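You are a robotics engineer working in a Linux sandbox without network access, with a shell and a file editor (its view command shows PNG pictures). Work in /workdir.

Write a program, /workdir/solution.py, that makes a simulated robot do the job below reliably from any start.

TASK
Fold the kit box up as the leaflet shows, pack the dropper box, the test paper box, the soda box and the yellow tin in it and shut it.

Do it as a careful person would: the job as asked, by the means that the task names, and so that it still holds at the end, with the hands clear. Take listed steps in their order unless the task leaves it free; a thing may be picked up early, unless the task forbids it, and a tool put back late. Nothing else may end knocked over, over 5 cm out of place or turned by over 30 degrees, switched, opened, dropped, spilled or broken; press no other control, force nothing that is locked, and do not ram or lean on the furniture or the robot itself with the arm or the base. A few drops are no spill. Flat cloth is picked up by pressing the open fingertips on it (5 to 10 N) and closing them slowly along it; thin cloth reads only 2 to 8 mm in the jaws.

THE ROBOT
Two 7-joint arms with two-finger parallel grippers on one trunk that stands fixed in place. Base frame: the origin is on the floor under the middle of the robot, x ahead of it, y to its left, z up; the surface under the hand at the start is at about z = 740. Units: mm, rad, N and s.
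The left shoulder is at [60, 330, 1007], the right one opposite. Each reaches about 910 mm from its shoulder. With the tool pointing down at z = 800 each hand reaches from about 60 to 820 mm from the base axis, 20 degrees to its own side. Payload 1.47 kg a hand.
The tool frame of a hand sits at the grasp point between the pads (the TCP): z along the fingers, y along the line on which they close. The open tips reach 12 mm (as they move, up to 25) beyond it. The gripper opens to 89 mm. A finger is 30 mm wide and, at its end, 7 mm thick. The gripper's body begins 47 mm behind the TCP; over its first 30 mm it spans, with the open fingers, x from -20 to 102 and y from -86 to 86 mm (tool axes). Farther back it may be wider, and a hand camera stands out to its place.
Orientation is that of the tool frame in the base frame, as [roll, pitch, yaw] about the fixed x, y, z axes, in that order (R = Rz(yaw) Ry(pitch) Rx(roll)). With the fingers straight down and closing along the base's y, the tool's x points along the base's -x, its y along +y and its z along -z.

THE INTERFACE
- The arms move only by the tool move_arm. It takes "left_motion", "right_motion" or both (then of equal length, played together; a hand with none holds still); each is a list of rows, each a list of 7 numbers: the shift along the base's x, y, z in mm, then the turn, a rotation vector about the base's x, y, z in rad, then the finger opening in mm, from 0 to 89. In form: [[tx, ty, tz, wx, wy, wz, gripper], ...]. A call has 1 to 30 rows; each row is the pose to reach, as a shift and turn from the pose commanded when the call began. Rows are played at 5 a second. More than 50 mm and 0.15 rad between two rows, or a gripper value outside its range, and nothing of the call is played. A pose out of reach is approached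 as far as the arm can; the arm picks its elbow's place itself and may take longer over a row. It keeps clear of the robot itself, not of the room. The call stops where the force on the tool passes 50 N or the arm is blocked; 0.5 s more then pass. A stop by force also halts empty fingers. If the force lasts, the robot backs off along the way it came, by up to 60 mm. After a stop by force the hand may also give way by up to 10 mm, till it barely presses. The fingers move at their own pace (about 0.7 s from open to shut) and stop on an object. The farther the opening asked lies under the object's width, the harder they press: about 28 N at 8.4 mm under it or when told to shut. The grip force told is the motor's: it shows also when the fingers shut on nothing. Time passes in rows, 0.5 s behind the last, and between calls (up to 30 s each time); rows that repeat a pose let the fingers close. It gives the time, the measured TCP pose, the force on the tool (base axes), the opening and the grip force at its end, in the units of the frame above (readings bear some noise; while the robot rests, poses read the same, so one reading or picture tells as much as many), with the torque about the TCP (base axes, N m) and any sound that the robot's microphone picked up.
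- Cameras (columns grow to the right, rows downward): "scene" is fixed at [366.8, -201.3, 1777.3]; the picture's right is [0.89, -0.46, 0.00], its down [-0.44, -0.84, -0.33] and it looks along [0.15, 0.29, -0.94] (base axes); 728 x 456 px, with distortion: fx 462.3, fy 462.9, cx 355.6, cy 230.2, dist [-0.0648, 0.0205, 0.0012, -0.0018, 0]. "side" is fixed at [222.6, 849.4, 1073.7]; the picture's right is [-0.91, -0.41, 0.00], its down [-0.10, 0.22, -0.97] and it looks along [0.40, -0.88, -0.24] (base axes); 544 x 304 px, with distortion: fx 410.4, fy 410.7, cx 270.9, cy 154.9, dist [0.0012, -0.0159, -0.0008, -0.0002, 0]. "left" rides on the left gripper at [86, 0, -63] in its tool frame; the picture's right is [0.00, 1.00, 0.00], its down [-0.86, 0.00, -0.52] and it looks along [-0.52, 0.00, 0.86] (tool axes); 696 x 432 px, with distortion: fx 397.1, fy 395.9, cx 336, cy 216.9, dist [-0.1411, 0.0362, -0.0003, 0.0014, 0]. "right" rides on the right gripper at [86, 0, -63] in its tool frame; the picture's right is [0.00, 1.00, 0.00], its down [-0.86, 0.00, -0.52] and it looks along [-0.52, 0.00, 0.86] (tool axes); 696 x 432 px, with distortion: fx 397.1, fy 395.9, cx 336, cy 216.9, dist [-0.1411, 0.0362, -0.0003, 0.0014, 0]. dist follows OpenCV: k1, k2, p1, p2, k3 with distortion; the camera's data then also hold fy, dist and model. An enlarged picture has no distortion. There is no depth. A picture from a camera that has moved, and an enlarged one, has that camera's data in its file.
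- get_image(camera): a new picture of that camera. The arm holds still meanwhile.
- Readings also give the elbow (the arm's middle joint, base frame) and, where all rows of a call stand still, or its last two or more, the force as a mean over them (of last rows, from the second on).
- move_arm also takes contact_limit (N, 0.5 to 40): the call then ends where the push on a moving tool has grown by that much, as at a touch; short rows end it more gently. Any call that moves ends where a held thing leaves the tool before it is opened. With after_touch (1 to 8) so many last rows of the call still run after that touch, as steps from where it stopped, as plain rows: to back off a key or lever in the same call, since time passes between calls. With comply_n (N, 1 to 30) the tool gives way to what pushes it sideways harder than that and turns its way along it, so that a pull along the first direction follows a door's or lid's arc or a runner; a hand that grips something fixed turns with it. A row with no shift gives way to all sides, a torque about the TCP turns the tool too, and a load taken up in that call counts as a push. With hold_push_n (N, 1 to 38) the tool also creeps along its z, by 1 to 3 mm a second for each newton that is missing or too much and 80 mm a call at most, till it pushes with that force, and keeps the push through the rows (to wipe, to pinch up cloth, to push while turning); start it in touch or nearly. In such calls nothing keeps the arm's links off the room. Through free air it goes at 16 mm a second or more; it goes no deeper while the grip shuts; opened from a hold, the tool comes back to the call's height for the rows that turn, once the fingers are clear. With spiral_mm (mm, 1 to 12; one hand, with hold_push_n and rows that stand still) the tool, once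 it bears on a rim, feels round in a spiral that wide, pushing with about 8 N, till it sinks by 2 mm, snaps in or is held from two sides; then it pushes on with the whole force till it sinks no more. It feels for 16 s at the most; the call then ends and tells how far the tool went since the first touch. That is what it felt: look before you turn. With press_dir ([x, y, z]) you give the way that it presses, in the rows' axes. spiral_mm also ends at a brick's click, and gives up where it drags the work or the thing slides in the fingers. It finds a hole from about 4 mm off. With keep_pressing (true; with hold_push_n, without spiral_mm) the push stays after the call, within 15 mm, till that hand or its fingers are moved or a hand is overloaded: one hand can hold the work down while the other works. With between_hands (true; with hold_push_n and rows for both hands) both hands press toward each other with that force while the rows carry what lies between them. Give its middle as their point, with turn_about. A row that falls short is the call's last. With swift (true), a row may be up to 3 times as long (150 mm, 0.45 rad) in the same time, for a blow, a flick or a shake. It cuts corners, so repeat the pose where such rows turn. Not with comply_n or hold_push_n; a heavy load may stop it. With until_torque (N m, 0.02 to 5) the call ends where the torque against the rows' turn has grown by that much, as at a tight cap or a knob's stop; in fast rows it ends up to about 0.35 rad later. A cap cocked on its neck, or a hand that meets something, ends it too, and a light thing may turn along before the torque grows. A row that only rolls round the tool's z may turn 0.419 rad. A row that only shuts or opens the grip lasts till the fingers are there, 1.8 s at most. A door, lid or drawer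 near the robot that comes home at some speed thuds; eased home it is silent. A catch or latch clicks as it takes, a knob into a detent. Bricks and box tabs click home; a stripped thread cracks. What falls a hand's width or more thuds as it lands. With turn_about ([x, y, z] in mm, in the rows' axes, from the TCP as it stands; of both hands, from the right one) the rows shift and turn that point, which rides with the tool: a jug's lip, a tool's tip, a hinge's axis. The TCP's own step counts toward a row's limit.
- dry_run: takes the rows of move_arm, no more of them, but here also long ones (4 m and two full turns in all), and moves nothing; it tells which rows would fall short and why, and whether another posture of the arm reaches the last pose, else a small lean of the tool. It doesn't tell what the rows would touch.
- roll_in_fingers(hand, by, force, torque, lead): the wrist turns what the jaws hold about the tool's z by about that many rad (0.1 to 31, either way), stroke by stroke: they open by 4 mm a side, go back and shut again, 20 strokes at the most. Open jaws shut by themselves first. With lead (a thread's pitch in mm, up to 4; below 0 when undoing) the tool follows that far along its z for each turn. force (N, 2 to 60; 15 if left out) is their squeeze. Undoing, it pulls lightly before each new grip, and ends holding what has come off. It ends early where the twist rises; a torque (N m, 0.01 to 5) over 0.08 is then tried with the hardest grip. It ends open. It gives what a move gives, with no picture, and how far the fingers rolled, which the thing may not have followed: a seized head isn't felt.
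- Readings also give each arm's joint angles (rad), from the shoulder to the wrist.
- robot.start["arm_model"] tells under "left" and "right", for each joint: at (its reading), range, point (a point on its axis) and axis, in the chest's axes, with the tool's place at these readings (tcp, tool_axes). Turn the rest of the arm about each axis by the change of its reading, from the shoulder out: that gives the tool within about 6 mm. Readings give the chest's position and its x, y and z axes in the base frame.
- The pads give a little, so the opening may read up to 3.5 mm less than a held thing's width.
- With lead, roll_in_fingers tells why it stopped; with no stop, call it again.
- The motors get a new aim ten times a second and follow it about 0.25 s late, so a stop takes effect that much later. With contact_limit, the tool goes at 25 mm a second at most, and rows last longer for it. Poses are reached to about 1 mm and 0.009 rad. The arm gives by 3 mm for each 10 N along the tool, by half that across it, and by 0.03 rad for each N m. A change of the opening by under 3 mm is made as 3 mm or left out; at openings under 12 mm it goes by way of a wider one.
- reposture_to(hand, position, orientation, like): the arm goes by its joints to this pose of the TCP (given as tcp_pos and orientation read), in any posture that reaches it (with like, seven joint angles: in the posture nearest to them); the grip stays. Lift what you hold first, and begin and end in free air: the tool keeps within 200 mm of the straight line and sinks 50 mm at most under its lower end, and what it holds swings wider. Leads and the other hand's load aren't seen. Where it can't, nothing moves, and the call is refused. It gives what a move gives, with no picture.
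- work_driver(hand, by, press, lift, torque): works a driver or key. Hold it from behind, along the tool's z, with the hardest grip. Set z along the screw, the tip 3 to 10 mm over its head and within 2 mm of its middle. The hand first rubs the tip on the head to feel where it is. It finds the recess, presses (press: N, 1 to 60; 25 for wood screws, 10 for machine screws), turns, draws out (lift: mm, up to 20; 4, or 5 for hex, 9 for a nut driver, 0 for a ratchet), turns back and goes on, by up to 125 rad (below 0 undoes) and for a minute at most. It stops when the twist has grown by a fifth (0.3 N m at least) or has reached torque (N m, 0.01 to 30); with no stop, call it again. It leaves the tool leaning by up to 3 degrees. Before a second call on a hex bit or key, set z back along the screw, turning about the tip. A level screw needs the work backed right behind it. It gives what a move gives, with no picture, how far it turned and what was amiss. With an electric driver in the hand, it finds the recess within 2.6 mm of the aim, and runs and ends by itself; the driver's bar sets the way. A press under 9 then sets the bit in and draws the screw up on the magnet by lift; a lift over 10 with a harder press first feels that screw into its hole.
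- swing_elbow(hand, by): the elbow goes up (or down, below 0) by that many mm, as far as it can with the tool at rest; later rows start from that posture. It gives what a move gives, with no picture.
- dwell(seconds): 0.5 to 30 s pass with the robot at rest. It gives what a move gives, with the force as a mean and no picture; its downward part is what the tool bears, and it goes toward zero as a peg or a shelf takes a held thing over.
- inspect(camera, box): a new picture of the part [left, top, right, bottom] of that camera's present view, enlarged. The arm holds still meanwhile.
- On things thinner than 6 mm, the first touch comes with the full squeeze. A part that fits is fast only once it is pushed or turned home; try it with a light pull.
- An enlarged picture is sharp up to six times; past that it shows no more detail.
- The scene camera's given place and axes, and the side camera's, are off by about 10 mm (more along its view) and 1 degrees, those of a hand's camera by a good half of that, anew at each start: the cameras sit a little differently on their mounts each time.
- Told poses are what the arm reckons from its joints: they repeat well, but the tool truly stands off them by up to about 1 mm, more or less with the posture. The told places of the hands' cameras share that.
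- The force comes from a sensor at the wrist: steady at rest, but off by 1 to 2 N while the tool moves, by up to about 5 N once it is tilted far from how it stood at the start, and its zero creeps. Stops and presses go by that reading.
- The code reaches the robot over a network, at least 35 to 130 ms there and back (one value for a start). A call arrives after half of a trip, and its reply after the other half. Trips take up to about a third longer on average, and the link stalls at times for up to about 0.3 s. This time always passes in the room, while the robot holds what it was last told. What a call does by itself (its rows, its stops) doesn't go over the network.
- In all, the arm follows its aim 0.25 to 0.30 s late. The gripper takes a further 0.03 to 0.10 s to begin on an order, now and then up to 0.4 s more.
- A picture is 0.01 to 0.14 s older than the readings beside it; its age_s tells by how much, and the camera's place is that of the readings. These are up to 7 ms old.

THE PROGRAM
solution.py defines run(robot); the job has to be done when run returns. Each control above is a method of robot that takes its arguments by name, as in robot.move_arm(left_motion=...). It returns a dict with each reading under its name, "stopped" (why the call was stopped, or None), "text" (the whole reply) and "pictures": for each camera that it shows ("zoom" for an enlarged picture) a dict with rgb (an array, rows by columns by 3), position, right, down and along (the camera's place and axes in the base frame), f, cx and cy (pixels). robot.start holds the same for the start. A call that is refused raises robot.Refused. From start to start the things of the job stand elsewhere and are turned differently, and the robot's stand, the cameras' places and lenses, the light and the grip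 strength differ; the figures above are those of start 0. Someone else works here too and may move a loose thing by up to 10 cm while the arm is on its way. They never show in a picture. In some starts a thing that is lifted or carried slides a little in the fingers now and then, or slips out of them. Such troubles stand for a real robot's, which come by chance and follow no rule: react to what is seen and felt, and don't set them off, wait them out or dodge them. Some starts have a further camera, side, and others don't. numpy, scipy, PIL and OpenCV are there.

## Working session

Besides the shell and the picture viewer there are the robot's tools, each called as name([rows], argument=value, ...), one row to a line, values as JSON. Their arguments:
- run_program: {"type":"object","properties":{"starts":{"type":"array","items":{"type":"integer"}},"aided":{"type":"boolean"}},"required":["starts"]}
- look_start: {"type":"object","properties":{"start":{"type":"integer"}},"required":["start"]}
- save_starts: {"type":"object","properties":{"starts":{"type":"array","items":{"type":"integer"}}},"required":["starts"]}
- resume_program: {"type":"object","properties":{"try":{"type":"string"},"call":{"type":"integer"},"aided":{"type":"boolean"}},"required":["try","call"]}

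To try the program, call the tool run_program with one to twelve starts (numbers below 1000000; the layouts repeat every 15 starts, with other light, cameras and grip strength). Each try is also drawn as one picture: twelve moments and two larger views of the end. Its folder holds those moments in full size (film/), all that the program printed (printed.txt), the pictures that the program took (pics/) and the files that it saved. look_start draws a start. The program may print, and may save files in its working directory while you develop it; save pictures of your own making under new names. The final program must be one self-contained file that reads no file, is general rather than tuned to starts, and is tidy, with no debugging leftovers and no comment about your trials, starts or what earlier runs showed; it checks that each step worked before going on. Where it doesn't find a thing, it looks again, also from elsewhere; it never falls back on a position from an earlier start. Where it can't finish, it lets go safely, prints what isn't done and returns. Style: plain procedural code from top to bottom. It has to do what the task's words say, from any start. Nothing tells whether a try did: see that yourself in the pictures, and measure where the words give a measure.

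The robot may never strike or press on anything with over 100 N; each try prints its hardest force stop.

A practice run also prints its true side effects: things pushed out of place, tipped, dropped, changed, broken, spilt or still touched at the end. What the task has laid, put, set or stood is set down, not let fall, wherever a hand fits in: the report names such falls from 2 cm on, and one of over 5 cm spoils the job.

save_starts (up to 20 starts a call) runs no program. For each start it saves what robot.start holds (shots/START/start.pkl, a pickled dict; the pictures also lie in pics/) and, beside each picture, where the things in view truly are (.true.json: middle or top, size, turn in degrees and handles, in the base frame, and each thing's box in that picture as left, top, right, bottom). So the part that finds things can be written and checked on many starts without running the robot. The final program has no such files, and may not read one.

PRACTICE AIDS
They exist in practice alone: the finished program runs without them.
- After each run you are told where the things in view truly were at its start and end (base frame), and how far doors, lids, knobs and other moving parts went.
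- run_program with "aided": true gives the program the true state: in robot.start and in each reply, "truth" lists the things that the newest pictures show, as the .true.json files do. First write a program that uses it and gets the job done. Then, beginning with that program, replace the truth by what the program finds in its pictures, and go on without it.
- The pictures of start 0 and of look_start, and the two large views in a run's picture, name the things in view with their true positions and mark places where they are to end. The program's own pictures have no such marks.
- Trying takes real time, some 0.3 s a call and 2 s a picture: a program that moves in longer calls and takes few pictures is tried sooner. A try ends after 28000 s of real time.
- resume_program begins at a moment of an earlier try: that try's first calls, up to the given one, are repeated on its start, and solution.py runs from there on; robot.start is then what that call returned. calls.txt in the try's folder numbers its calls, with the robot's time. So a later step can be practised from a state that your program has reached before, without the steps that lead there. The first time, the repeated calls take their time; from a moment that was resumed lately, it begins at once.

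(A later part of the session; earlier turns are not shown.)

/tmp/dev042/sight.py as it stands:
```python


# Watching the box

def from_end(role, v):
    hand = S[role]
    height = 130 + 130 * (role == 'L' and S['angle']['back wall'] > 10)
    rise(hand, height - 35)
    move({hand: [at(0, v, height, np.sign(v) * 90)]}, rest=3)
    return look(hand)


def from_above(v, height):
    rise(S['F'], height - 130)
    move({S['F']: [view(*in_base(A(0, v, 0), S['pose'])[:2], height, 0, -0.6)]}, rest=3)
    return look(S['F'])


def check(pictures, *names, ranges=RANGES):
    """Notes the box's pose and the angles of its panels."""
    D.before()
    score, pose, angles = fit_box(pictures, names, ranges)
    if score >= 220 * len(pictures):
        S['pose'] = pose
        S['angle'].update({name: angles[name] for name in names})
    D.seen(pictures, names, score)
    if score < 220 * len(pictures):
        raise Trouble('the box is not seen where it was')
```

```bash
cd /workdir; for s in 19 21 26; do echo == $s; sed -n '/raising the back wall/,/packing/p' runs/050_start$s/log.txt | cut -c1-200 ; done; cat dev/sight.py dev/model.py dev/shut.py
```

```text
== 19
== 11 #281 t=659 raising the back wall
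   twisted left [ 2.2 -0.1 -2.3  1.9 -0.1  1.2  0.9]
   untwisted [ 0.   0.  -0.2  1.9  0.   1.2  0.9] None [ 540.   421.  1000.5  420.1    0.    -0.    89. ]
   #285 SHORT right 19.89 [-0.3 -0.2  0.9] [0.4 0.6 0.2 1.8 0.6 0.6 1.6]
   #290 [555.3  72.8 182.6] sc724 3s | err [ 0.4 -0.5 -0.1] 
   hold lid l[ -0.  175.6   8.8] F[-2.5  0.5 26.2] w0.0
   #298 [555.7  71.8 182.6] sc666 1s flap=3 | err [ 0.7 -1.6 -0.1] 
   braced l[ -0.4 174.6   8.7] F[-1.8 -5.  27.1] w0.0
   lift 0.9 [36.9  0.5] [29.8 22.4] [21.3 31.4] [-3.9  9.9  7.7]
   further r[  1.2 274.8  41.5] F[-4.   3.7 10. ] w53.3
   #309 lifted [555.2  73.4 182.6] flap=41
   over r[ -0.8 286.1  25.1] F[-0.7  2.1  0.2] w52.6
   #318 [555.7  73.2 182.6] sc544 2s flap=40 | err [ 0.5 -0.2 -0. ] 
   #319 SHORT left 22.6 [-0.1  0.4 -0.2] [0.5 0.7 0.2 1.7 0.5 0.5 1.8]
   #324 [555.3  73.2 182.6] sc627 1s | err [ 0.3 -0.2 -0. ] 
   hold floor l[  0.3 -11.9   3. ] F[-0.2  2.  23.9] w0.0
   flap r[  0.2 308.6  17.4] F[-1.5 -1.6  1.4] w2.9
   #332 pinched [555.2  73.4 182.6] flap=53
   up r[  0.5  63.2 231.4] F[-0.6  1.9 -7.9] w2.9 l[  0.3 -11.7   3. ] F[-0.9  1.4 24.3] w0.0
   #336 up [555.2  73.4 182.5] back wa=90 lid=6 flap=-1
   #346 [556.3  73.6 183. ] sc983 7s back wa=40 lid=-1 | err [0.7 0.4 0. ] back wa=41
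   #348 [556.3  73.6 183. ] sc998 2s flap=21 | err [0.7 0.4 0. ] 
== 12 #348 t=797 folding a wing 1
   #354 [556.3  73.4 183. ] sc1019 6s back wa=40 lid=-1 | err [0.7 0.2 0. ] 
   #356 [555.9  72.8 183.1] sc1028 3s flap=22 | err [ 0.3 -0.4  0.2] 
   #358 [556.3  72.8 182.8] sc1109 4s wing+=7 | err [ 0.7 -0.6  0. ] 
   wing r[110.9 146.6 160.5] F[-2.8  1.6  2.9] w3.2
   #362 pinched [555.6  73.8 182.9] back wa=66 flap=12 wing+=6
   half r[ 79.  182.5 145.2] F[ 1.  -0.4  1.9] w3.2
   #365 half [555.6  73.6 183.1] lid=2 wing+=87
   wing r[ 78.8 189.4 142. ] F[-0.6  1.8  3.3] w3.2
   #368 pinched [555.6  73.9 182.9] 
   rolled r[ 53.6 147.2 162.1] F[-1.6  1.4  0.2] w3.2 l[  1.4 -12.    2.8] F[ 0.6  1.6 24.3] w0.0
   #371 rolled [557.3  73.9 184.2] flap=-32 wing+=146
   #374 waited [557.4  73.9 184.9] 
   #383 [556.3  72.4 183.1] sc956 10s back wa=35 lid=-0 | err [ 0.5 -0.8 -0.2] back wa=35
   #385 [556.5  72.8 183.3] sc1122 2s flap=-1 | err [ 0.5 -0.4 -0.1] 
   #387 [556.5  72.8 183.3] sc1137 2s wing+=87 | err [ 0.5 -0.4 -0.1] 
== 13 #387 t=894 folding a wing -1
   #393 [556.9  72.8 183.3] sc1120 4s back wa=35 lid=-0 | err [ 0.9 -0.4 -0.1] 
   #395 [556.9  72.8 183.3] sc1122 4s flap=-1 | err [ 0.9 -0.4 -0.1] 
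   #397 [556.9  72.8 183.3] sc1148 6s wing-=3 | err [ 0.9 -0.6  0.1] 
   wing r[-108.8  145.5  161.5] F[-0.6  1.4  0.8] w2.9
   #401 pinched [556.   73.8 183.4] back wa=67 wing-=3
   half r[-77.5 183.6 144.6] F[-2.9  0.7  1.6] w3.2
   #404 half [556.2  73.8 183.5] lid=0 flap=-5 wing-=88
   wing r[-77.2 188.9 143. ] F[-0.3  0.2  0.7] w3.2
   #407 pinched [556.4  73.6 183.8] 
   rolled r[-53.6 147.3 162.9] F[-3.   0.   0.9] w3.2 l[ -1.1 -11.7   3. ] F[-0.9  1.8 24. ] w0.0
   #410 rolled [555.3  72.9 182.9] lid=1 flap=-39 wing-=147
   #413 waited [555.7  73.4 182.5] 
   #422 [557.5  72.6 183. ] sc867 7s back wa=34 lid=2 | err [ 0.7 -1.6 -0.4] back wa=32
   #424 [557.5  72.4 183.8] sc845 2s flap=1 | err [ 0.7 -1.8  0.5] 
   #426 [557.5  71.8 183.5] sc966 2s wing-=86 | err [ 0.7 -2.6  0.3] 
== 14 #426 t=991 folding the flap
   #432 [557.1  73.  183. ] sc1055 2s back wa=34 lid=-4 | err [ 0.7 -1.4 -0.3] 
   #434 [557.1  73.4 183.3] sc1244 3s flap=0 | err [ 0.9 -1.   0.1] 
   flap r[  1.4 279.8 126. ] F[0.5 0.8 1.7] w2.9
   #437 pinched [556.2  74.4 183.2] flap=14
   folded r[  1.  268.3 101. ] F[-2.3 -1.5 -0.8] w2.9 l[ -0.4 -12.2   2.9] F[ 0.   1.6 23.2] w0.0
   #440 folded [556.2  74.4 183.2] lid=0 flap=101 wing+=87
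   #450 [556.7  74.8 183.7] sc897 11s back wa=17 lid=17 | err [0.5 0.4 0.5] 
   #450 MISREAD [0.5 0.4 0.5] back wa=17/32 lid=17/-99
   #452 [556.7  75.8 183.3] sc956 7s flap=58 | err [0.5 1.2 0.1] 
== 15 #452 t=1050 packing
== 21
== 11 #264 t=590 raising the back wall
   #265 SHORT right 18.12 [ 0.1 -0.6  0.4] [0.1 0.5 0.5 2.  0.4 0.4 1.7]
   #270 [504.3  69.  181.7] sc723 4s | err [-0.1 -0.5 -0.1] 
   hold lid l[  0.2 175.3   9. ] F[-1.4 -0.5 26.4] w0.0
   #278 [504.3  68.6 181.7] sc660 3s flap=0 | err [-0.1 -0.7 -0. ] 
   braced l[  0.3 175.    8.8] F[-2.2 -5.1 26.9] w0.0
   lift 0.1 [37.4  0.4] [31.3 21.2] [22.8 30.8] [-3.4  9.7  7.7]
   further r[  0.7 276.7  40.7] F[-3.9  4.  11.4] w53.2
   #289 lifted [504.6  69.3 181.7] flap=40
   over r[  0.5 286.8  25.8] F[-0.6  1.9  1.8] w52.5
   #298 [504.3  69.4 181.7] sc558 1s flap=39 | err [-0.3  0.2 -0. ] 
   #299 SHORT left 20.82 [ 0.1 -0.1 -0.3] [ 0.8  0.6 -0.1  1.9  0.9  0.5  1.6]
   #304 [504.3  68.6 181.7] sc700 1s | err [-0.  -0.9 -0.1] 
   hold floor l[  0.3 -11.9   2.9] F[ 0.4  2.1 24.7] w0.0
   flap r[ -0.1 308.8  18.7] F[-1.2 -0.   4.1] w2.8
   #312 pinched [504.5  69.6 181.8] flap=54
   up r[  0.2  62.6 232.7] F[ 0.3  0.2 -0.1] w3.2 l[  0.2 -11.9   2.8] F[ 0.   2.1 24.6] w0.0
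   #316 up [504.4  69.6 181.7] back wa=89 lid=7 flap=0
   #326 [504.3  70.8 181.9] sc1038 5s back wa=40 lid=0 | err [-0.3  0.4  0.2] back wa=39 flap=15
   #328 [504.3  70.6 181.9] sc1042 4s flap=15 | err [-0.3  0.2  0.2] 
== 12 #328 t=717 folding a wing 1
   #334 [504.3  71.  181.9] sc1006 10s back wa=40 lid=0 | err [-0.5  0.4  0. ] 
   #336 [504.3  71.  181.9] sc1031 4s flap=14 | err [-0.5  0.4  0. ] 
   #338 [504.3  71.  181.9] sc1031 7s wing+=0 | err [-0.5  0.4  0. ] 
   wing r[110.7 145.3 161.2] F[1.  0.5 0.7] w2.8
   #342 pinched [504.8  70.6 181.9] back wa=67
   half r[ 78.3 182.5 146. ] F[0.8 0.5 1.9] w3.2
   #345 half [504.8  70.8 182. ] lid=0 wing+=87
   wing r[ 78.2 189.5 143.2] F[0.7 1.3 3.2] w3.2
   #348 pinched [504.4  70.6 181.7] 
   rolled r[ 52.7 147.7 162.5] F[-0.7  0.1 -0.2] w3.2 l[ 1.6 -9.7  2.8] F[ 0.8  1.5 23. ] w0.0
   #351 rolled [505.6  70.9 182.9] lid=2 flap=-36 wing+=147
   #354 waited [505.6  70.9 182.9] 
   #363 [504.3  71.  182.1] sc948 11s back wa=35 lid=0 | err [-0.1  0.4 -0.3] back wa=36 flap=-5
   #365 [504.3  71.4 182.1] sc982 5s flap=-1 | err [-0.1  0.8 -0.3] 
   #367 [504.3  71.4 182.1] sc978 4s wing+=86 | err [-0.1  0.8 -0.3] 
== 13 #367 t=820 folding a wing -1
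   #373 [503.9  71.4 182.2] sc961 4s back wa=35 lid=0 | err [-0.5  0.8 -0.1] 
   #375 [503.9  71.4 182.2] sc963 3s flap=-1 | err [-0.5  0.8 -0.1] 
   #377 [503.9  71.4 182.2] sc1014 3s wing-=4 | err [-0.5  0.8 -0.1] 
   wing r[-109.7  146.2  160.8] F[0.7 0.1 0.9] w2.8
   #381 pinched [504.4  70.8 182.2] back wa=67 wing-=4
   half r[-78.3 184.4 144.8] F[1.3 0.1 2. ] w3.2
   #384 half [504.4  70.8 182.2] lid=0 wing-=87
   wing r[-77.9 188.7 141.8] F[-0.2 -1.4  0.7] w3.2
   #387 pinched [504.6  70.9 182.2] 
   rolled r[-54.6 147.3 161.7] F[-2.1 -1.5 -2.6] w3.5 l[-1.  -7.9  2.9] F[-1.8  2.2 24.2] w0.0
   #390 rolled [502.6  69.4 181.1] flap=-36 wing-=146
   #393 waited [503.4  69.6 181. ] 
   #402 [504.9  69.8 182.5] sc901 7s back wa=32 lid=0 | err [ 0.1 -0.6  0.6] back wa=33 wing-=87
   #404 [504.5  70.6 182.1] sc1175 8s flap=-2 | err [-0.3  0.   0.2] 
   #406 [504.5  70.6 182.1] sc1196 2s wing-=87 | err [-0.3  0.   0.2] 
== 14 #406 t=918 folding the flap
   #412 [504.1  71.  182.1] sc1177 5s back wa=32 lid=0 | err [-0.7  0.4  0.2] 
   #414 [504.5  70.8 181.9] sc1143 6s flap=-3 | err [-0.3  0.  -0.1] 
   flap r[  0.1 278.8 127.3] F[ 1.1 -1.7  1.2] w2.8
   #417 pinched [504.8  70.6 181.9] flap=15
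   folded r[ -0.  268.  103.1] F[-0.8  1.4  2.5] w2.8 l[ 0.4 -9.5  2.8] F[ 0.1  1.2 24.9] w0.0
   #420 folded [504.7  70.6 181.8] flap=101
   #430 [504.5  71.2 182.1] sc903 4s back wa=12 lid=24 | err [-0.3  0.4  0.1] flap=58
   #430 MISREAD [-0.3  0.4  0.1] back wa=12/32 lid=24/-99
   #432 [504.1  71.2 181.9] sc941 4s flap=58 | err [-0.7  0.4 -0.1] 
== 15 #432 t=989 packing
== 26
== 11 #280 t=609 raising the back wall
   #281 SHORT right 19.54 [-1.4 -0.4  0.7] [ 0.6  0.6 -0.1  1.8  0.8  0.6  1.5]
   #286 [558.3  70.5 180.5] sc734 3s | err [ 0.5 -0.2 -0.1] 
   hold lid l[  0.3 175.3   8.7] F[-2.6  0.8 27.4] w0.0
   #294 [558.7  69.5 180.5] sc666 2s flap=2 | err [ 0.4 -0.9 -0.2] 
   braced l[ -0.  174.5   8.5] F[-1.2 -4.5 27.1] w0.0
   lift 0.7 [37.9  0.2] [31. 22.] [21.8 31.8] [-5.   9.5  8. ]
   further r[  1.2 276.6  41. ] F[-5.3  4.  10.7] w52.8
   #305 lifted [558.2  70.3 180.7] flap=40
   over r[  0.3 286.7  25.6] F[-0.3  0.4  0. ] w51.6
   #314 [558.7  70.3 180.5] sc563 1s flap=39 | err [ 0.5  0.  -0.3] 
   #315 SHORT left 21.03 [ 0.8  0.5 -0.4] [ 0.7  0.7 -0.1  1.6  0.8  0.7  1.6]
   #320 [558.3  70.9 180.5] sc642 1s | err [-0.   0.5 -0. ] 
   hold floor l[  0.9 -11.1   2.7] F[ 2.3  4.3 23.2] w0.0
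   flap r[ -0.4 308.4  17.9] F[-1.  -1.3  2.3] w3.1
   #328 pinched [557.7  71.3 180.6] flap=54
   up r[ -1.3  62.1 231.2] F[-4.4  1.2 -4.2] w3.1 l[  0.9 -11.6   2.9] F[ 1.6  3.6 23.8] w0.0
   #332 up [557.8  71.2 180.7] back wa=90 lid=7 flap=-1
   #342 [558.3  71.3 181. ] sc851 8s back wa=36 lid=5 | err [ 0.5 -0.9  0.3] back wa=41 flap=13
   #344 [558.3  71.3 181. ] sc887 4s flap=20 | err [ 0.5 -0.9  0.3] 
== 12 #344 t=735 folding a wing 1
   #350 [557.9  69.9 181. ] sc985 3s back wa=40 lid=0 | err [ 0.1 -2.5  0.2] 
   #352 [558.3  70.9 180.9] sc935 4s flap=20 | err [ 0.5 -1.5  0. ] 
   #354 [557.9  70.9 180.7] sc1046 3s wing+=6 | err [ 0.1 -1.7 -0.2] 
   wing r[110.6 145.4 160.3] F[ 0.5 -0.2  1.3] w2.9
   #358 pinched [557.6  72.6 181. ] back wa=66 wing+=5
   half r[ 78.9 181.1 145.8] F[ 1.  -1.2  0.9] w3.1
   #361 half [557.6  72.8 180.9] lid=1 wing+=87
   wing r[ 77.7 188.9 142.7] F[0.4 1.1 2.6] w3.1
   #364 pinched [557.3  72.9 180.8] 
   rolled r[ 53.  147.2 162.8] F[-2.5  0.5  1.3] w3.1 l[  1.9 -12.4   2.6] F[ 0.6  2.  24.2] w0.0
   #367 rolled [558.6  73.1 181.6] flap=-34 wing+=147
   #370 waited [558.7  73.4 181.8] 
   #379 [558.1  71.5 180.6] sc814 6s back wa=38 lid=-0 | err [ 0.5 -1.9 -0.5] back wa=36 flap=-5
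   #381 [558.1  71.9 180.7] sc1077 5s flap=-13 | err [ 0.3 -1.5 -0.5] 
   #383 [558.1  71.9 180.7] sc1079 4s wing+=90 | err [ 0.3 -1.5 -0.5] 
== 13 #383 t=826 folding a wing -1
   #389 [558.1  72.3 180.9] sc1066 3s back wa=38 lid=-0 | err [ 0.3 -1.3 -0.3] 
   #391 [558.1  72.3 180.9] sc1085 4s flap=-14 | err [ 0.3 -1.3 -0.3] 
   #393 [558.1  72.3 180.9] sc1100 6s wing-=-3 | err [ 0.1 -1.3 -0.3] 
   wing r[-109.9  146.4  160.2] F[-2.3  0.2  2.5] w2.9
   #397 pinched [558.2  73.6 181.2] back wa=68 wing-=-2
   half r[-77.6 183.4 144.5] F[ 1.5 -1.2  1.1] w3.1
   #400 half [557.8  73.6 181.2] wing-=87
   wing r[-78.4 187.9 141.6] F[-0.4 -3.3  1.3] w3.1
   #403 pinched [557.6  73.6 181.1] lid=0
   rolled r[-55.4 145.9 161.6] F[-2.1 -2.3 -4.6] w3.6 l[-0.6 -9.8  2.3] F[-1.8  2.5 25.1] w0.0
   #406 rolled [555.8  71.6 179.6] flap=-34 wing-=146
   #409 waited [556.2  71.9 179.3] 
   #418 [558.3  70.3 180.2] sc857 6s back wa=20 lid=18 | err [ 0.1 -1.9 -0.6] back wa=35 wing-=87
   #418 MISREAD [ 0.1 -1.9 -0.6] back wa=20/36 lid=18/-99
   #420 [558.7  70.3 180.4] sc960 2s flap=0 | err [ 0.5 -2.1 -0.2] 
   #422 [558.7  70.3 180.6] sc1020 4s wing-=83 | err [ 0.5 -2.1 -0. ] 
== 14 #422 t=919 folding the flap
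   #428 [558.3  70.7 180.6] sc994 5s back wa=20 lid=18 | err [ 0.1 -1.9 -0. ] 
   #428 MISREAD [ 0.1 -1.9 -0. ] back wa=20/36 lid=18/-99
   #430 [558.5  70.7 180.6] sc942 2s flap=0 | err [ 0.3 -1.9 -0. ] 
   flap r[ -0.1 273.6 133.6] F[-0.4 -2.8  0.7] w3.1
   #433 pinched [557.8  72.6 180.6] flap=15
   folded r[ -0.2 262.  110.2] F[-1.6 -3.4  0.8] w3.1 l[  0.9 -11.9   2.6] F[ 1.3  2.8 23.4] w0.0
   #436 folded [558.3  72.9 180.8] flap=100
   #446 [558.9  71.5 181. ] sc1003 6s back wa=20 lid=18 | err [ 0.7 -1.3  0.3] flap=57
   #448 [558.5  72.1 180.9] sc1050 4s flap=55 | err [ 0.3 -0.7  0.2] 
== 15 #448 t=978 packing


# Watching the box

def slant():
    """How far the lid's front edge has risen about the foot of the back wall, in degrees."""
    return S['angle']['back wall'] + 0.77 * S['angle']['lid']


def from_end(role, v):
    hand = S[role]
    height = 130 + 130 * (role == 'L' and slant() > 10)
    rise(hand, height - 35)
    move({hand: [at(0, v, height, np.sign(v) * 90)]}, rest=3)
    return look(hand)


def from_above(v, height, role='F'):
    hand = S[role]
    rise(hand, height - 130)
    move({hand: [view(*in_base(A(0, v, 0), S['pose'])[:2], height, 0, -0.6)]}, rest=3)
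    return look(hand)


def check(pictures, *names, ranges=RANGES):
    """Notes the box's pose and the angles of its panels."""
    D.before()
    score, pose, angles = fit_box(pictures, names, ranges)
    S['lost'] = score < 220 * len(pictures)
    if not S['lost']:
        S['pose'] = pose
        S['angle'].update({name: angles[name] for name in names})
    D.seen(pictures, names, score)
    if S['lost']:
        raise Trouble('the box is not seen where it was')


def find_box():
    """Seeks the box all round its last place."""
    pictures, last, fits = overview(*VIEWS[0]), S['pose'], []
    for shift in product((-70, 0, 70), range(-90, 91, 30), (-14, 14)):
        S['pose'] = last + shift
        for step, count in ((10, 3), (3, 2)):
            score, S['pose'] = best_pose(pictures, 4, S['pose'], S['angle'], step, count)
        fits.append((score, S['pose']))
    S['pose'] = max(fits, key=lambda fit: fit[0])[1]
    try:
        check(pictures)
    finally:
        S['pose'] = last if S['lost'] else S['pose']


# The half-folded box in pictures

RANGES = {'front wall': range(0, 96, 4), 'wall top': range(0, 96, 6), 'back wall': range(0, 50, 4), 'lid': range(0, 50, 6)}
LOCKED = dict.fromkeys(['front wall', 'wall top', ('side', 1), ('side', -1), ('front ear', 1), ('front ear', -1)], 89.5)
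FACES = {name: rim(panel[3]) for name, panel in PANELS.items()}


def placed(angles):
    """The turn and shift that take each panel from the flat blank to the box. The wall top's two creases count as alike."""
    places = {None: (np.eye(3), np.zeros(3))}
    for name, (parent, hinge, d, _) in PANELS.items():
        turn, shift = places[parent]
        fold = cv2.Rodrigues(A(d[1], -d[0], 0) * np.radians(angles[parent if name == 'inner wall' else name]))[0]
        places[name] = turn @ fold, turn @ (hinge - fold @ hinge) + shift
    return places


def borne_by(names):
    """The named panels and all that hang on them."""
    names = list(names)
    for name, panel in PANELS.items():
        names += [name] * (panel[0] in names and name not in names)
    return names


def contour(eye, angles, names):
    """The rim points of the named panels' faces that can be seen from an eye, and the rim's way at each."""
    places, parts = placed(angles), []
    for name in names:
        (points, normals), (turn, shift) = FACES[name], places[name]
        facing = np.sign((eye - shift) @ turn[:, 2] - 1.5)
        parts.append((lifted(points, 1.5 + 1.5 * facing) @ turn.T + shift, normals @ turn.T[:2],
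                      normals[:, ::-1] * (-facing, facing) @ turn.T[:2], np.full(len(points), list(PANELS).index(name))))
    points, normals, tangents, owner = (np.concatenate(part) for part in zip(*parts))
    clear = np.ones(len(points), bool)
    for k, name in enumerate(PANELS):
        turn, shift = places[name]
        start, ray = (eye - shift) @ turn, (points + 2 * normals - eye) @ turn
        reach = (1.5 - start[2]) / (ray[:, 2] + 1e-9)
        near = clear & (reach > 0) & (reach < 1.04) & (owner != k)
        clear[near] = ~within(PANELS[name][3], start + ray[near] * reach[near, None], 1.5)
    return points[clear], tangents[clear]


def edge_map(picture, blur):
    """Which way the picture turns toward the card's colour, strong and faint edges alike; nothing on the fingers."""
    colour = tint(picture['soft'])
    card = cv2.GaussianBlur(np.float32(0.3 * np.log(picture['soft'][..., 1] + 12) - colour.real + colour.imag), (0, 0), blur)
    slope = np.dstack(np.gradient(card)[::-1])
    slope /= cv2.dilate(np.linalg.norm(slope, axis=2), np.ones((4 * blur + 1,) * 2))[..., None] + 0.04 / blur
    for s in (1, -1):
        corners = A(*[(x, s * (picture['opening'] / 2 + y), tip_length(picture['opening']) + z) for x in (17, -17)
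                      for y, z in ((-2, 2), (8, 2), (14, -27), (-2, -60), (34, -60))])
        cv2.fillConvexPoly(slope, np.int32(hull(project(picture, from_tool(picture, corners)))), 0)
    return slope


def agreement(pictures, blur, poses, angles, names=PANELS):
    """For each of some near poses, how many pixels of the named panels' rims run along edges in the pictures."""
    total = np.zeros(len(poses))
    for picture in pictures:
        if blur not in picture:
            picture[blur] = edge_map(picture, blur)
        points, tangents = contour(in_box(camera(picture)[0], np.mean(poses, 0)), angles, names)
        if len(points):
            pixels, ahead = (project(picture, A(*[in_base(p, pose) for pose in poses])) for p in (points, points + 4 * tangents))
            found = cv2.remap(picture[blur], np.float32(np.clip(pixels, -9, 9999)), None, cv2.INTER_LINEAR)
            along = np.clip(ahead - pixels, -20, 20) * S['mirror']
            total += (found[..., 0] * along[..., 1] - found[..., 1] * along[..., 0]).sum(1)
    return total


def best_pose(pictures, blur, pose, angles, step, count):
    """The score of the best pose on a grid round a pose, and that pose. Poses near the last known one are preferred."""
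    steps = np.stack(np.meshgrid(*[np.arange(-count, count + 1)] * 3), -1).reshape(-1, 3)
    poses = pose + steps * A(step, step, step / 2.5)
    scores = agreement(pictures, blur, poses, angles) - 3 * np.linalg.norm((poses - S['pose']) * (1, 1, 2.5), axis=1)
    return scores.max(), poses[scores.argmax()]


def best_angles(pictures, blur, pose, angles, ranges):
    """The angles with the best of the given values for some panels. Values near the expected ones are preferred."""
    def score(trial):
        change = sum(abs(trial[name] - S['angle'][name]) for name in ranges)
        return agreement(pictures, blur, [pose], trial, borne_by(ranges))[0] - 0.4 * change
    return max(({**angles, **dict(zip(ranges, values))} for values in product(*ranges.values())), key=score)


def fit_angles(pictures, names, pose, ranges):
    """Seeks the named panels' angles anew, trims those of the other raised panels and then the pose."""
    ranges = {name: [S['angle'][name], *ranges.get(name, range(-8, 130, 2))] for name in names}
    angles = best_angles(pictures, 4 if set(names) & set(RANGES) else 2, pose, S['angle'], ranges) if names else S['angle']
    loose = [name for name in PANELS if angles[name] > 10 and name not in names and not (S['locked'] and name in LOCKED)]
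    for blur, trimmed in ((2, [*names, *loose]), (1, names), (1, names)):
        for name in trimmed:
            step = blur / (2 if name in ('back wall', 'lid') else 1)
            angles = best_angles(pictures, blur, pose, angles, {name: angles[name] + step * np.arange(-5, 6)})
        score, pose = best_pose(pictures, blur, pose, angles, 0.4 * blur, 2)
    return score, pose, angles


def fit_box(pictures, names, ranges):
    pose = best_pose(pictures, 2, best_pose(pictures, 4, S['pose'], S['angle'], 3, 5)[1], S['angle'], 1, 3)[1]
    starts = [pose] + [S['pose']] * bool(np.linalg.norm(pose - S['pose']) > 3)
    return max((fit_angles(pictures, names, start, ranges) for start in starts), key=lambda fit: fit[0])


# Packing and shutting

SLOTS = {'dropper box': (-25, 35), 'yellow tin': (44.5, 35), 'test paper box': (-33, -22), 'soda box': (35, -22)}


def inside(name):
    """Whether an item was last seen on the box's floor, clear of where the wings and the flap go."""
    item = S['items'][name]
    u, v, _ = in_box(lifted(item_rim(item), TABLE), S['pose']).T
    return item['score'] >= SURE and item['size'][2] < 42 and abs(u).max() < 73 and -71 < v.min() and v.max() < 82


def packed(name):
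    """Whether an item lies inside and leaves room for those that are still to come."""
    outline = in_box(lifted(item_rim(S['items'][name]), TABLE), S['pose'])[:, :2]
    return inside(name) and not any((abs(outline - SLOTS[other]) < A(*ITEMS[other][0][:2]) / 2 + (-2, 8)).all(1).any()
                                    for other in SLOTS if not inside(other))


def look_inside():
    """Looks straight down into the box and notes its pose and what lies in it."""
    release()
    stand_by(S['L'])
    picture = from_above(0, 290)
    check([picture])
    for name in ITEMS:
        item = sighting(picture, name, around(S['pose'], 110), 0.8)
        if item['score'] >= SURE:
            S['items'][name] = item
            D.item(name, item, 'top', 0)
        elif item['score'] < SEEN and inside(name):
            S['items'][name]['score'] = 0


def pack():
    """Puts the next item into its slot. Tells whether all lie in the box."""
    look_inside()
    for name in sorted(SLOTS, key=lambda name: -S['fallen'].get(name, 0)):
        if not packed(name):
            close_in(name)
        if not packed(name):
            if take(name):
                put(in_base(A(*SLOTS[name], 0), S['pose'])[:2], S['pose'][2], 3)
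            return False
    return True


def against(v, z):
    """The shut hand, leaning toward the lid's end, with the front corner of its tip at a place."""
    return at(0, *(A(v, z) + 15 * unit((1, -0.7))), 90, (0, 0.7))


def behind_lid(a, r=185):
    c, s = cs(a)
    return against(86.5 + r * c + 1.5 * s, 1.5 + r * s - 1.5 * c)


def lid_point(b, along, out):
    c, s = cs(b)
    return A(86.5 - along * s + out * c, 49.8 + along * c + out * s)


def on_lid(b, r, out=0):
    return at(0, *lid_point(b, r, 1.5 + out + 15 * abs(cs(b - 55)[1])), 90, (0, 0.7))


def on_corner(b, x, y, out=0):
    """The open hand with one fingertip on the lid and the other at x, y from the lid's front edge."""
    rear, front = lid_point(b, 120, 1.5 + out), lid_point(b, 162.6 + x, y + out)
    d = rear - front
    return at(0, *(rear + front) / 2, 0, (0, -d[1] / d[0]), np.linalg.norm(d))


def likeness(pictures, b):
    """How well two views agree on the lid's print if the lid stands at an angle."""
    u, along = np.mgrid[-60:60, 20:152]
    points = in_base(np.dstack([u, *lid_point(b, along, 1.5)]), S['pose'])
    lights = [np.log(np.nan_to_num(sample(picture, project(picture, points))[..., 1]) + 12) for picture in pictures]
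    first, second = (cv2.GaussianBlur(light, (0, 0), 1.2) - cv2.GaussianBlur(light, (0, 0), 4) for light in lights)
    return (first * second).sum() / (np.linalg.norm(first) * np.linalg.norm(second) + 1e-9)


def lid_angle():
    """How far the lid has swung from the flat blank; 180 degrees is shut."""
    if S['swung']:
        pictures = [from_above(v, 400) for v in (50, -120)]
        match, b = max((likeness(pictures, b), b) for b in np.arange(50, 100, 0.5))
        D.say('print', match, b); D.pair(pictures)
        if match > 0.6:
            S['angle'].update({'back wall': 88, 'lid': b + 2})
            if b < 87:
                check(pictures)
        else:
            S['angle'].update({'back wall': 50, 'lid': 46})
            check(pictures, 'back wall', 'lid', ranges={'back wall': range(30, 92, 6), 'lid': range(0, 64, 2)})
    return S['angle']['back wall'] + S['angle']['lid']


def shut():
    """One hand swings the lid over and backs the box; the other tucks the flap in and presses the lid home."""
    front, rear = S['F'], S['L']
    swung = lid_angle()
    if swung >= 177:
        return True
    if swung < 125:
        hold('front wall')
        S['swung'] = True
        move({rear: [at(0, 330, 250, 90, (0, 0.7)), behind_lid(24, 250)]})
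        move({rear: [behind_lid(a) for a in np.linspace(24, 88, 8)]
              + [on_lid(b, r) for b, r in ((0, 122), (12, 106), (24, 90), (36, 76), (46, 70))]}, step=14, rest=1)
        D.show('46')
        release(8)
        move({front: [at(0, v, z, 0, (0, -0.7)) for v, z in ((-150, 70), (-170, 150))]}, step=25)
    else:
        move({rear: [at(0, 200, 220, 90, (0, 0.7)), on_lid(30, 70, 25), on_lid(46, 70)]}, step=25)
    move({rear: [on_lid(b, 70) for b in (52, 58, 63, 68)]}, step=6, rest=1)
    D.show('68')
    move({front: [on_corner(68, 26, -16, out) + np.r_[way(0, v), np.zeros(4)] for out, v in ((40, -40), (22, -8), (8, 0))]}, step=25)
    move({front: [on_corner(70, 26, -16)]}, step=4, rest=1)
    move({rear: [on_lid(68, 55, 18), against(104, 80), against(104, 36)]}, step=20)
    move({rear: [against(88.5, 36)]}, step=4, rest=1)
    D.show('backed')
    move({front: [on_corner(70, *p) for p in ((12, -20), (3, -22), (-7, -21))]}, step=2, rest=2)
    D.show('tucked')
    move({front: [on_corner(b, -7, -21) for b in (73, 76, 80)]}, step=4, rest=1)
    move({front: [on_corner(80, 10, -17), on_corner(80, 28, -12)]}, step=3, rest=2)
    D.show('open')
    move({front: [on_corner(b, 28, -12) for b in (84, 88, 92)]}, step=4, rest=2)
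    D.log('home', front, rear)
    D.show('home')
    wait(10)
    move({front: [on_corner(92, 28, -12, 90)]}, step=10, rest=1)
    move({rear: [against(130, 50), against(170, 150)]}, step=10)
    S['angle']['flap'] = 88
    wait(10)
    D.show('left'); D.snap('shut%d' % D.n)


def let_go():
    """Ends whatever the hands were doing and lifts them clear."""
    release()
    for hand in SIDE:
        rebase(hand)
        if S['carrying'] and S['carrying']['hand'] == hand:
            grip, S['carrying'] = S['carrying'], None
            S['items'][grip['name']].update(xy=S['aim'][hand][:2].copy(), score=0)
            S['fallen'][grip['name']] = S['reply']['time']
            if width(hand) > grip['width'] - 4:
                move({hand: [shifted(hand, A(0, 0, -tip(hand)[2]))]}, step=4, contact_limit=5)
        move({hand: [shifted(hand, 0, max(S['aim'][hand][6], min(width(hand) + 12, 89)))]}, rest=3)
        rise(hand, 130)


def clear_away():
    let_go()
    for hand in SIDE:
        stand_by(hand)


def persist(what, step, *details, rounds=8):
    """Repeats a step, which looks before it acts, until it sees that it is done."""
    if D.skip(what, details): return
    if D.few(step): rounds = 3
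    troubled = False
    for _ in range(rounds):
        try:
            if troubled:
                let_go()
            troubled = False
            for role in 'FL':
                if twist(S[role]) > 2 * TWISTED and not (S['holding'] and HOLDS[S['holding']][0] == role):
                    stand_by(S[role])
            if S['lost'] and step is not arrange:
                find_box()
            if step(*details):
                return
        except (Trouble, S['robot'].Refused) as trouble:
            print('%s: %s' % (what, trouble))
            troubled = True
    raise Unfinished(what + ' did not work')


def run(robot):
    begin(robot)
    D.start()
    to_do = ['folded', 'packed', 'shut']
    try:
        survey()
        S['goal'] = work_place()
        persist('bringing the blank into reach', arrange, rounds=14)
        for s in (1, -1):
            persist('folding a side', fold_panel, ('side', s), 143, 8, 70)
        for name in ('back ear', 'front ear'):
            for s in (-1, 1):
                persist('folding a ' + name, fold_ear, (name, s))
        persist('raising the front wall', raise_front)
        persist('locking the front wall', lock_front)
        persist('raising the back wall', raise_back, rounds=12)
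        for s in (1, -1):
            persist('folding a wing', fold_wing, s)
        persist('folding the flap', fold_flap)
        to_do.remove('folded')
        persist('packing', pack, rounds=24)
        to_do.remove('packed')
        persist('shutting the lid', shut, rounds=4)
        print('The kit box is folded, packed and shut.')
    except Exception as reason:
        D.failed(reason)
        print('The kit box is not %s: %s.' % (', not '.join(to_do), reason))
    for _ in range(3):
        try:
            clear_away()
            break
        except (Trouble, robot.Refused) as trouble:
            print('clearing the hands: %s' % trouble)
    D.end()
```

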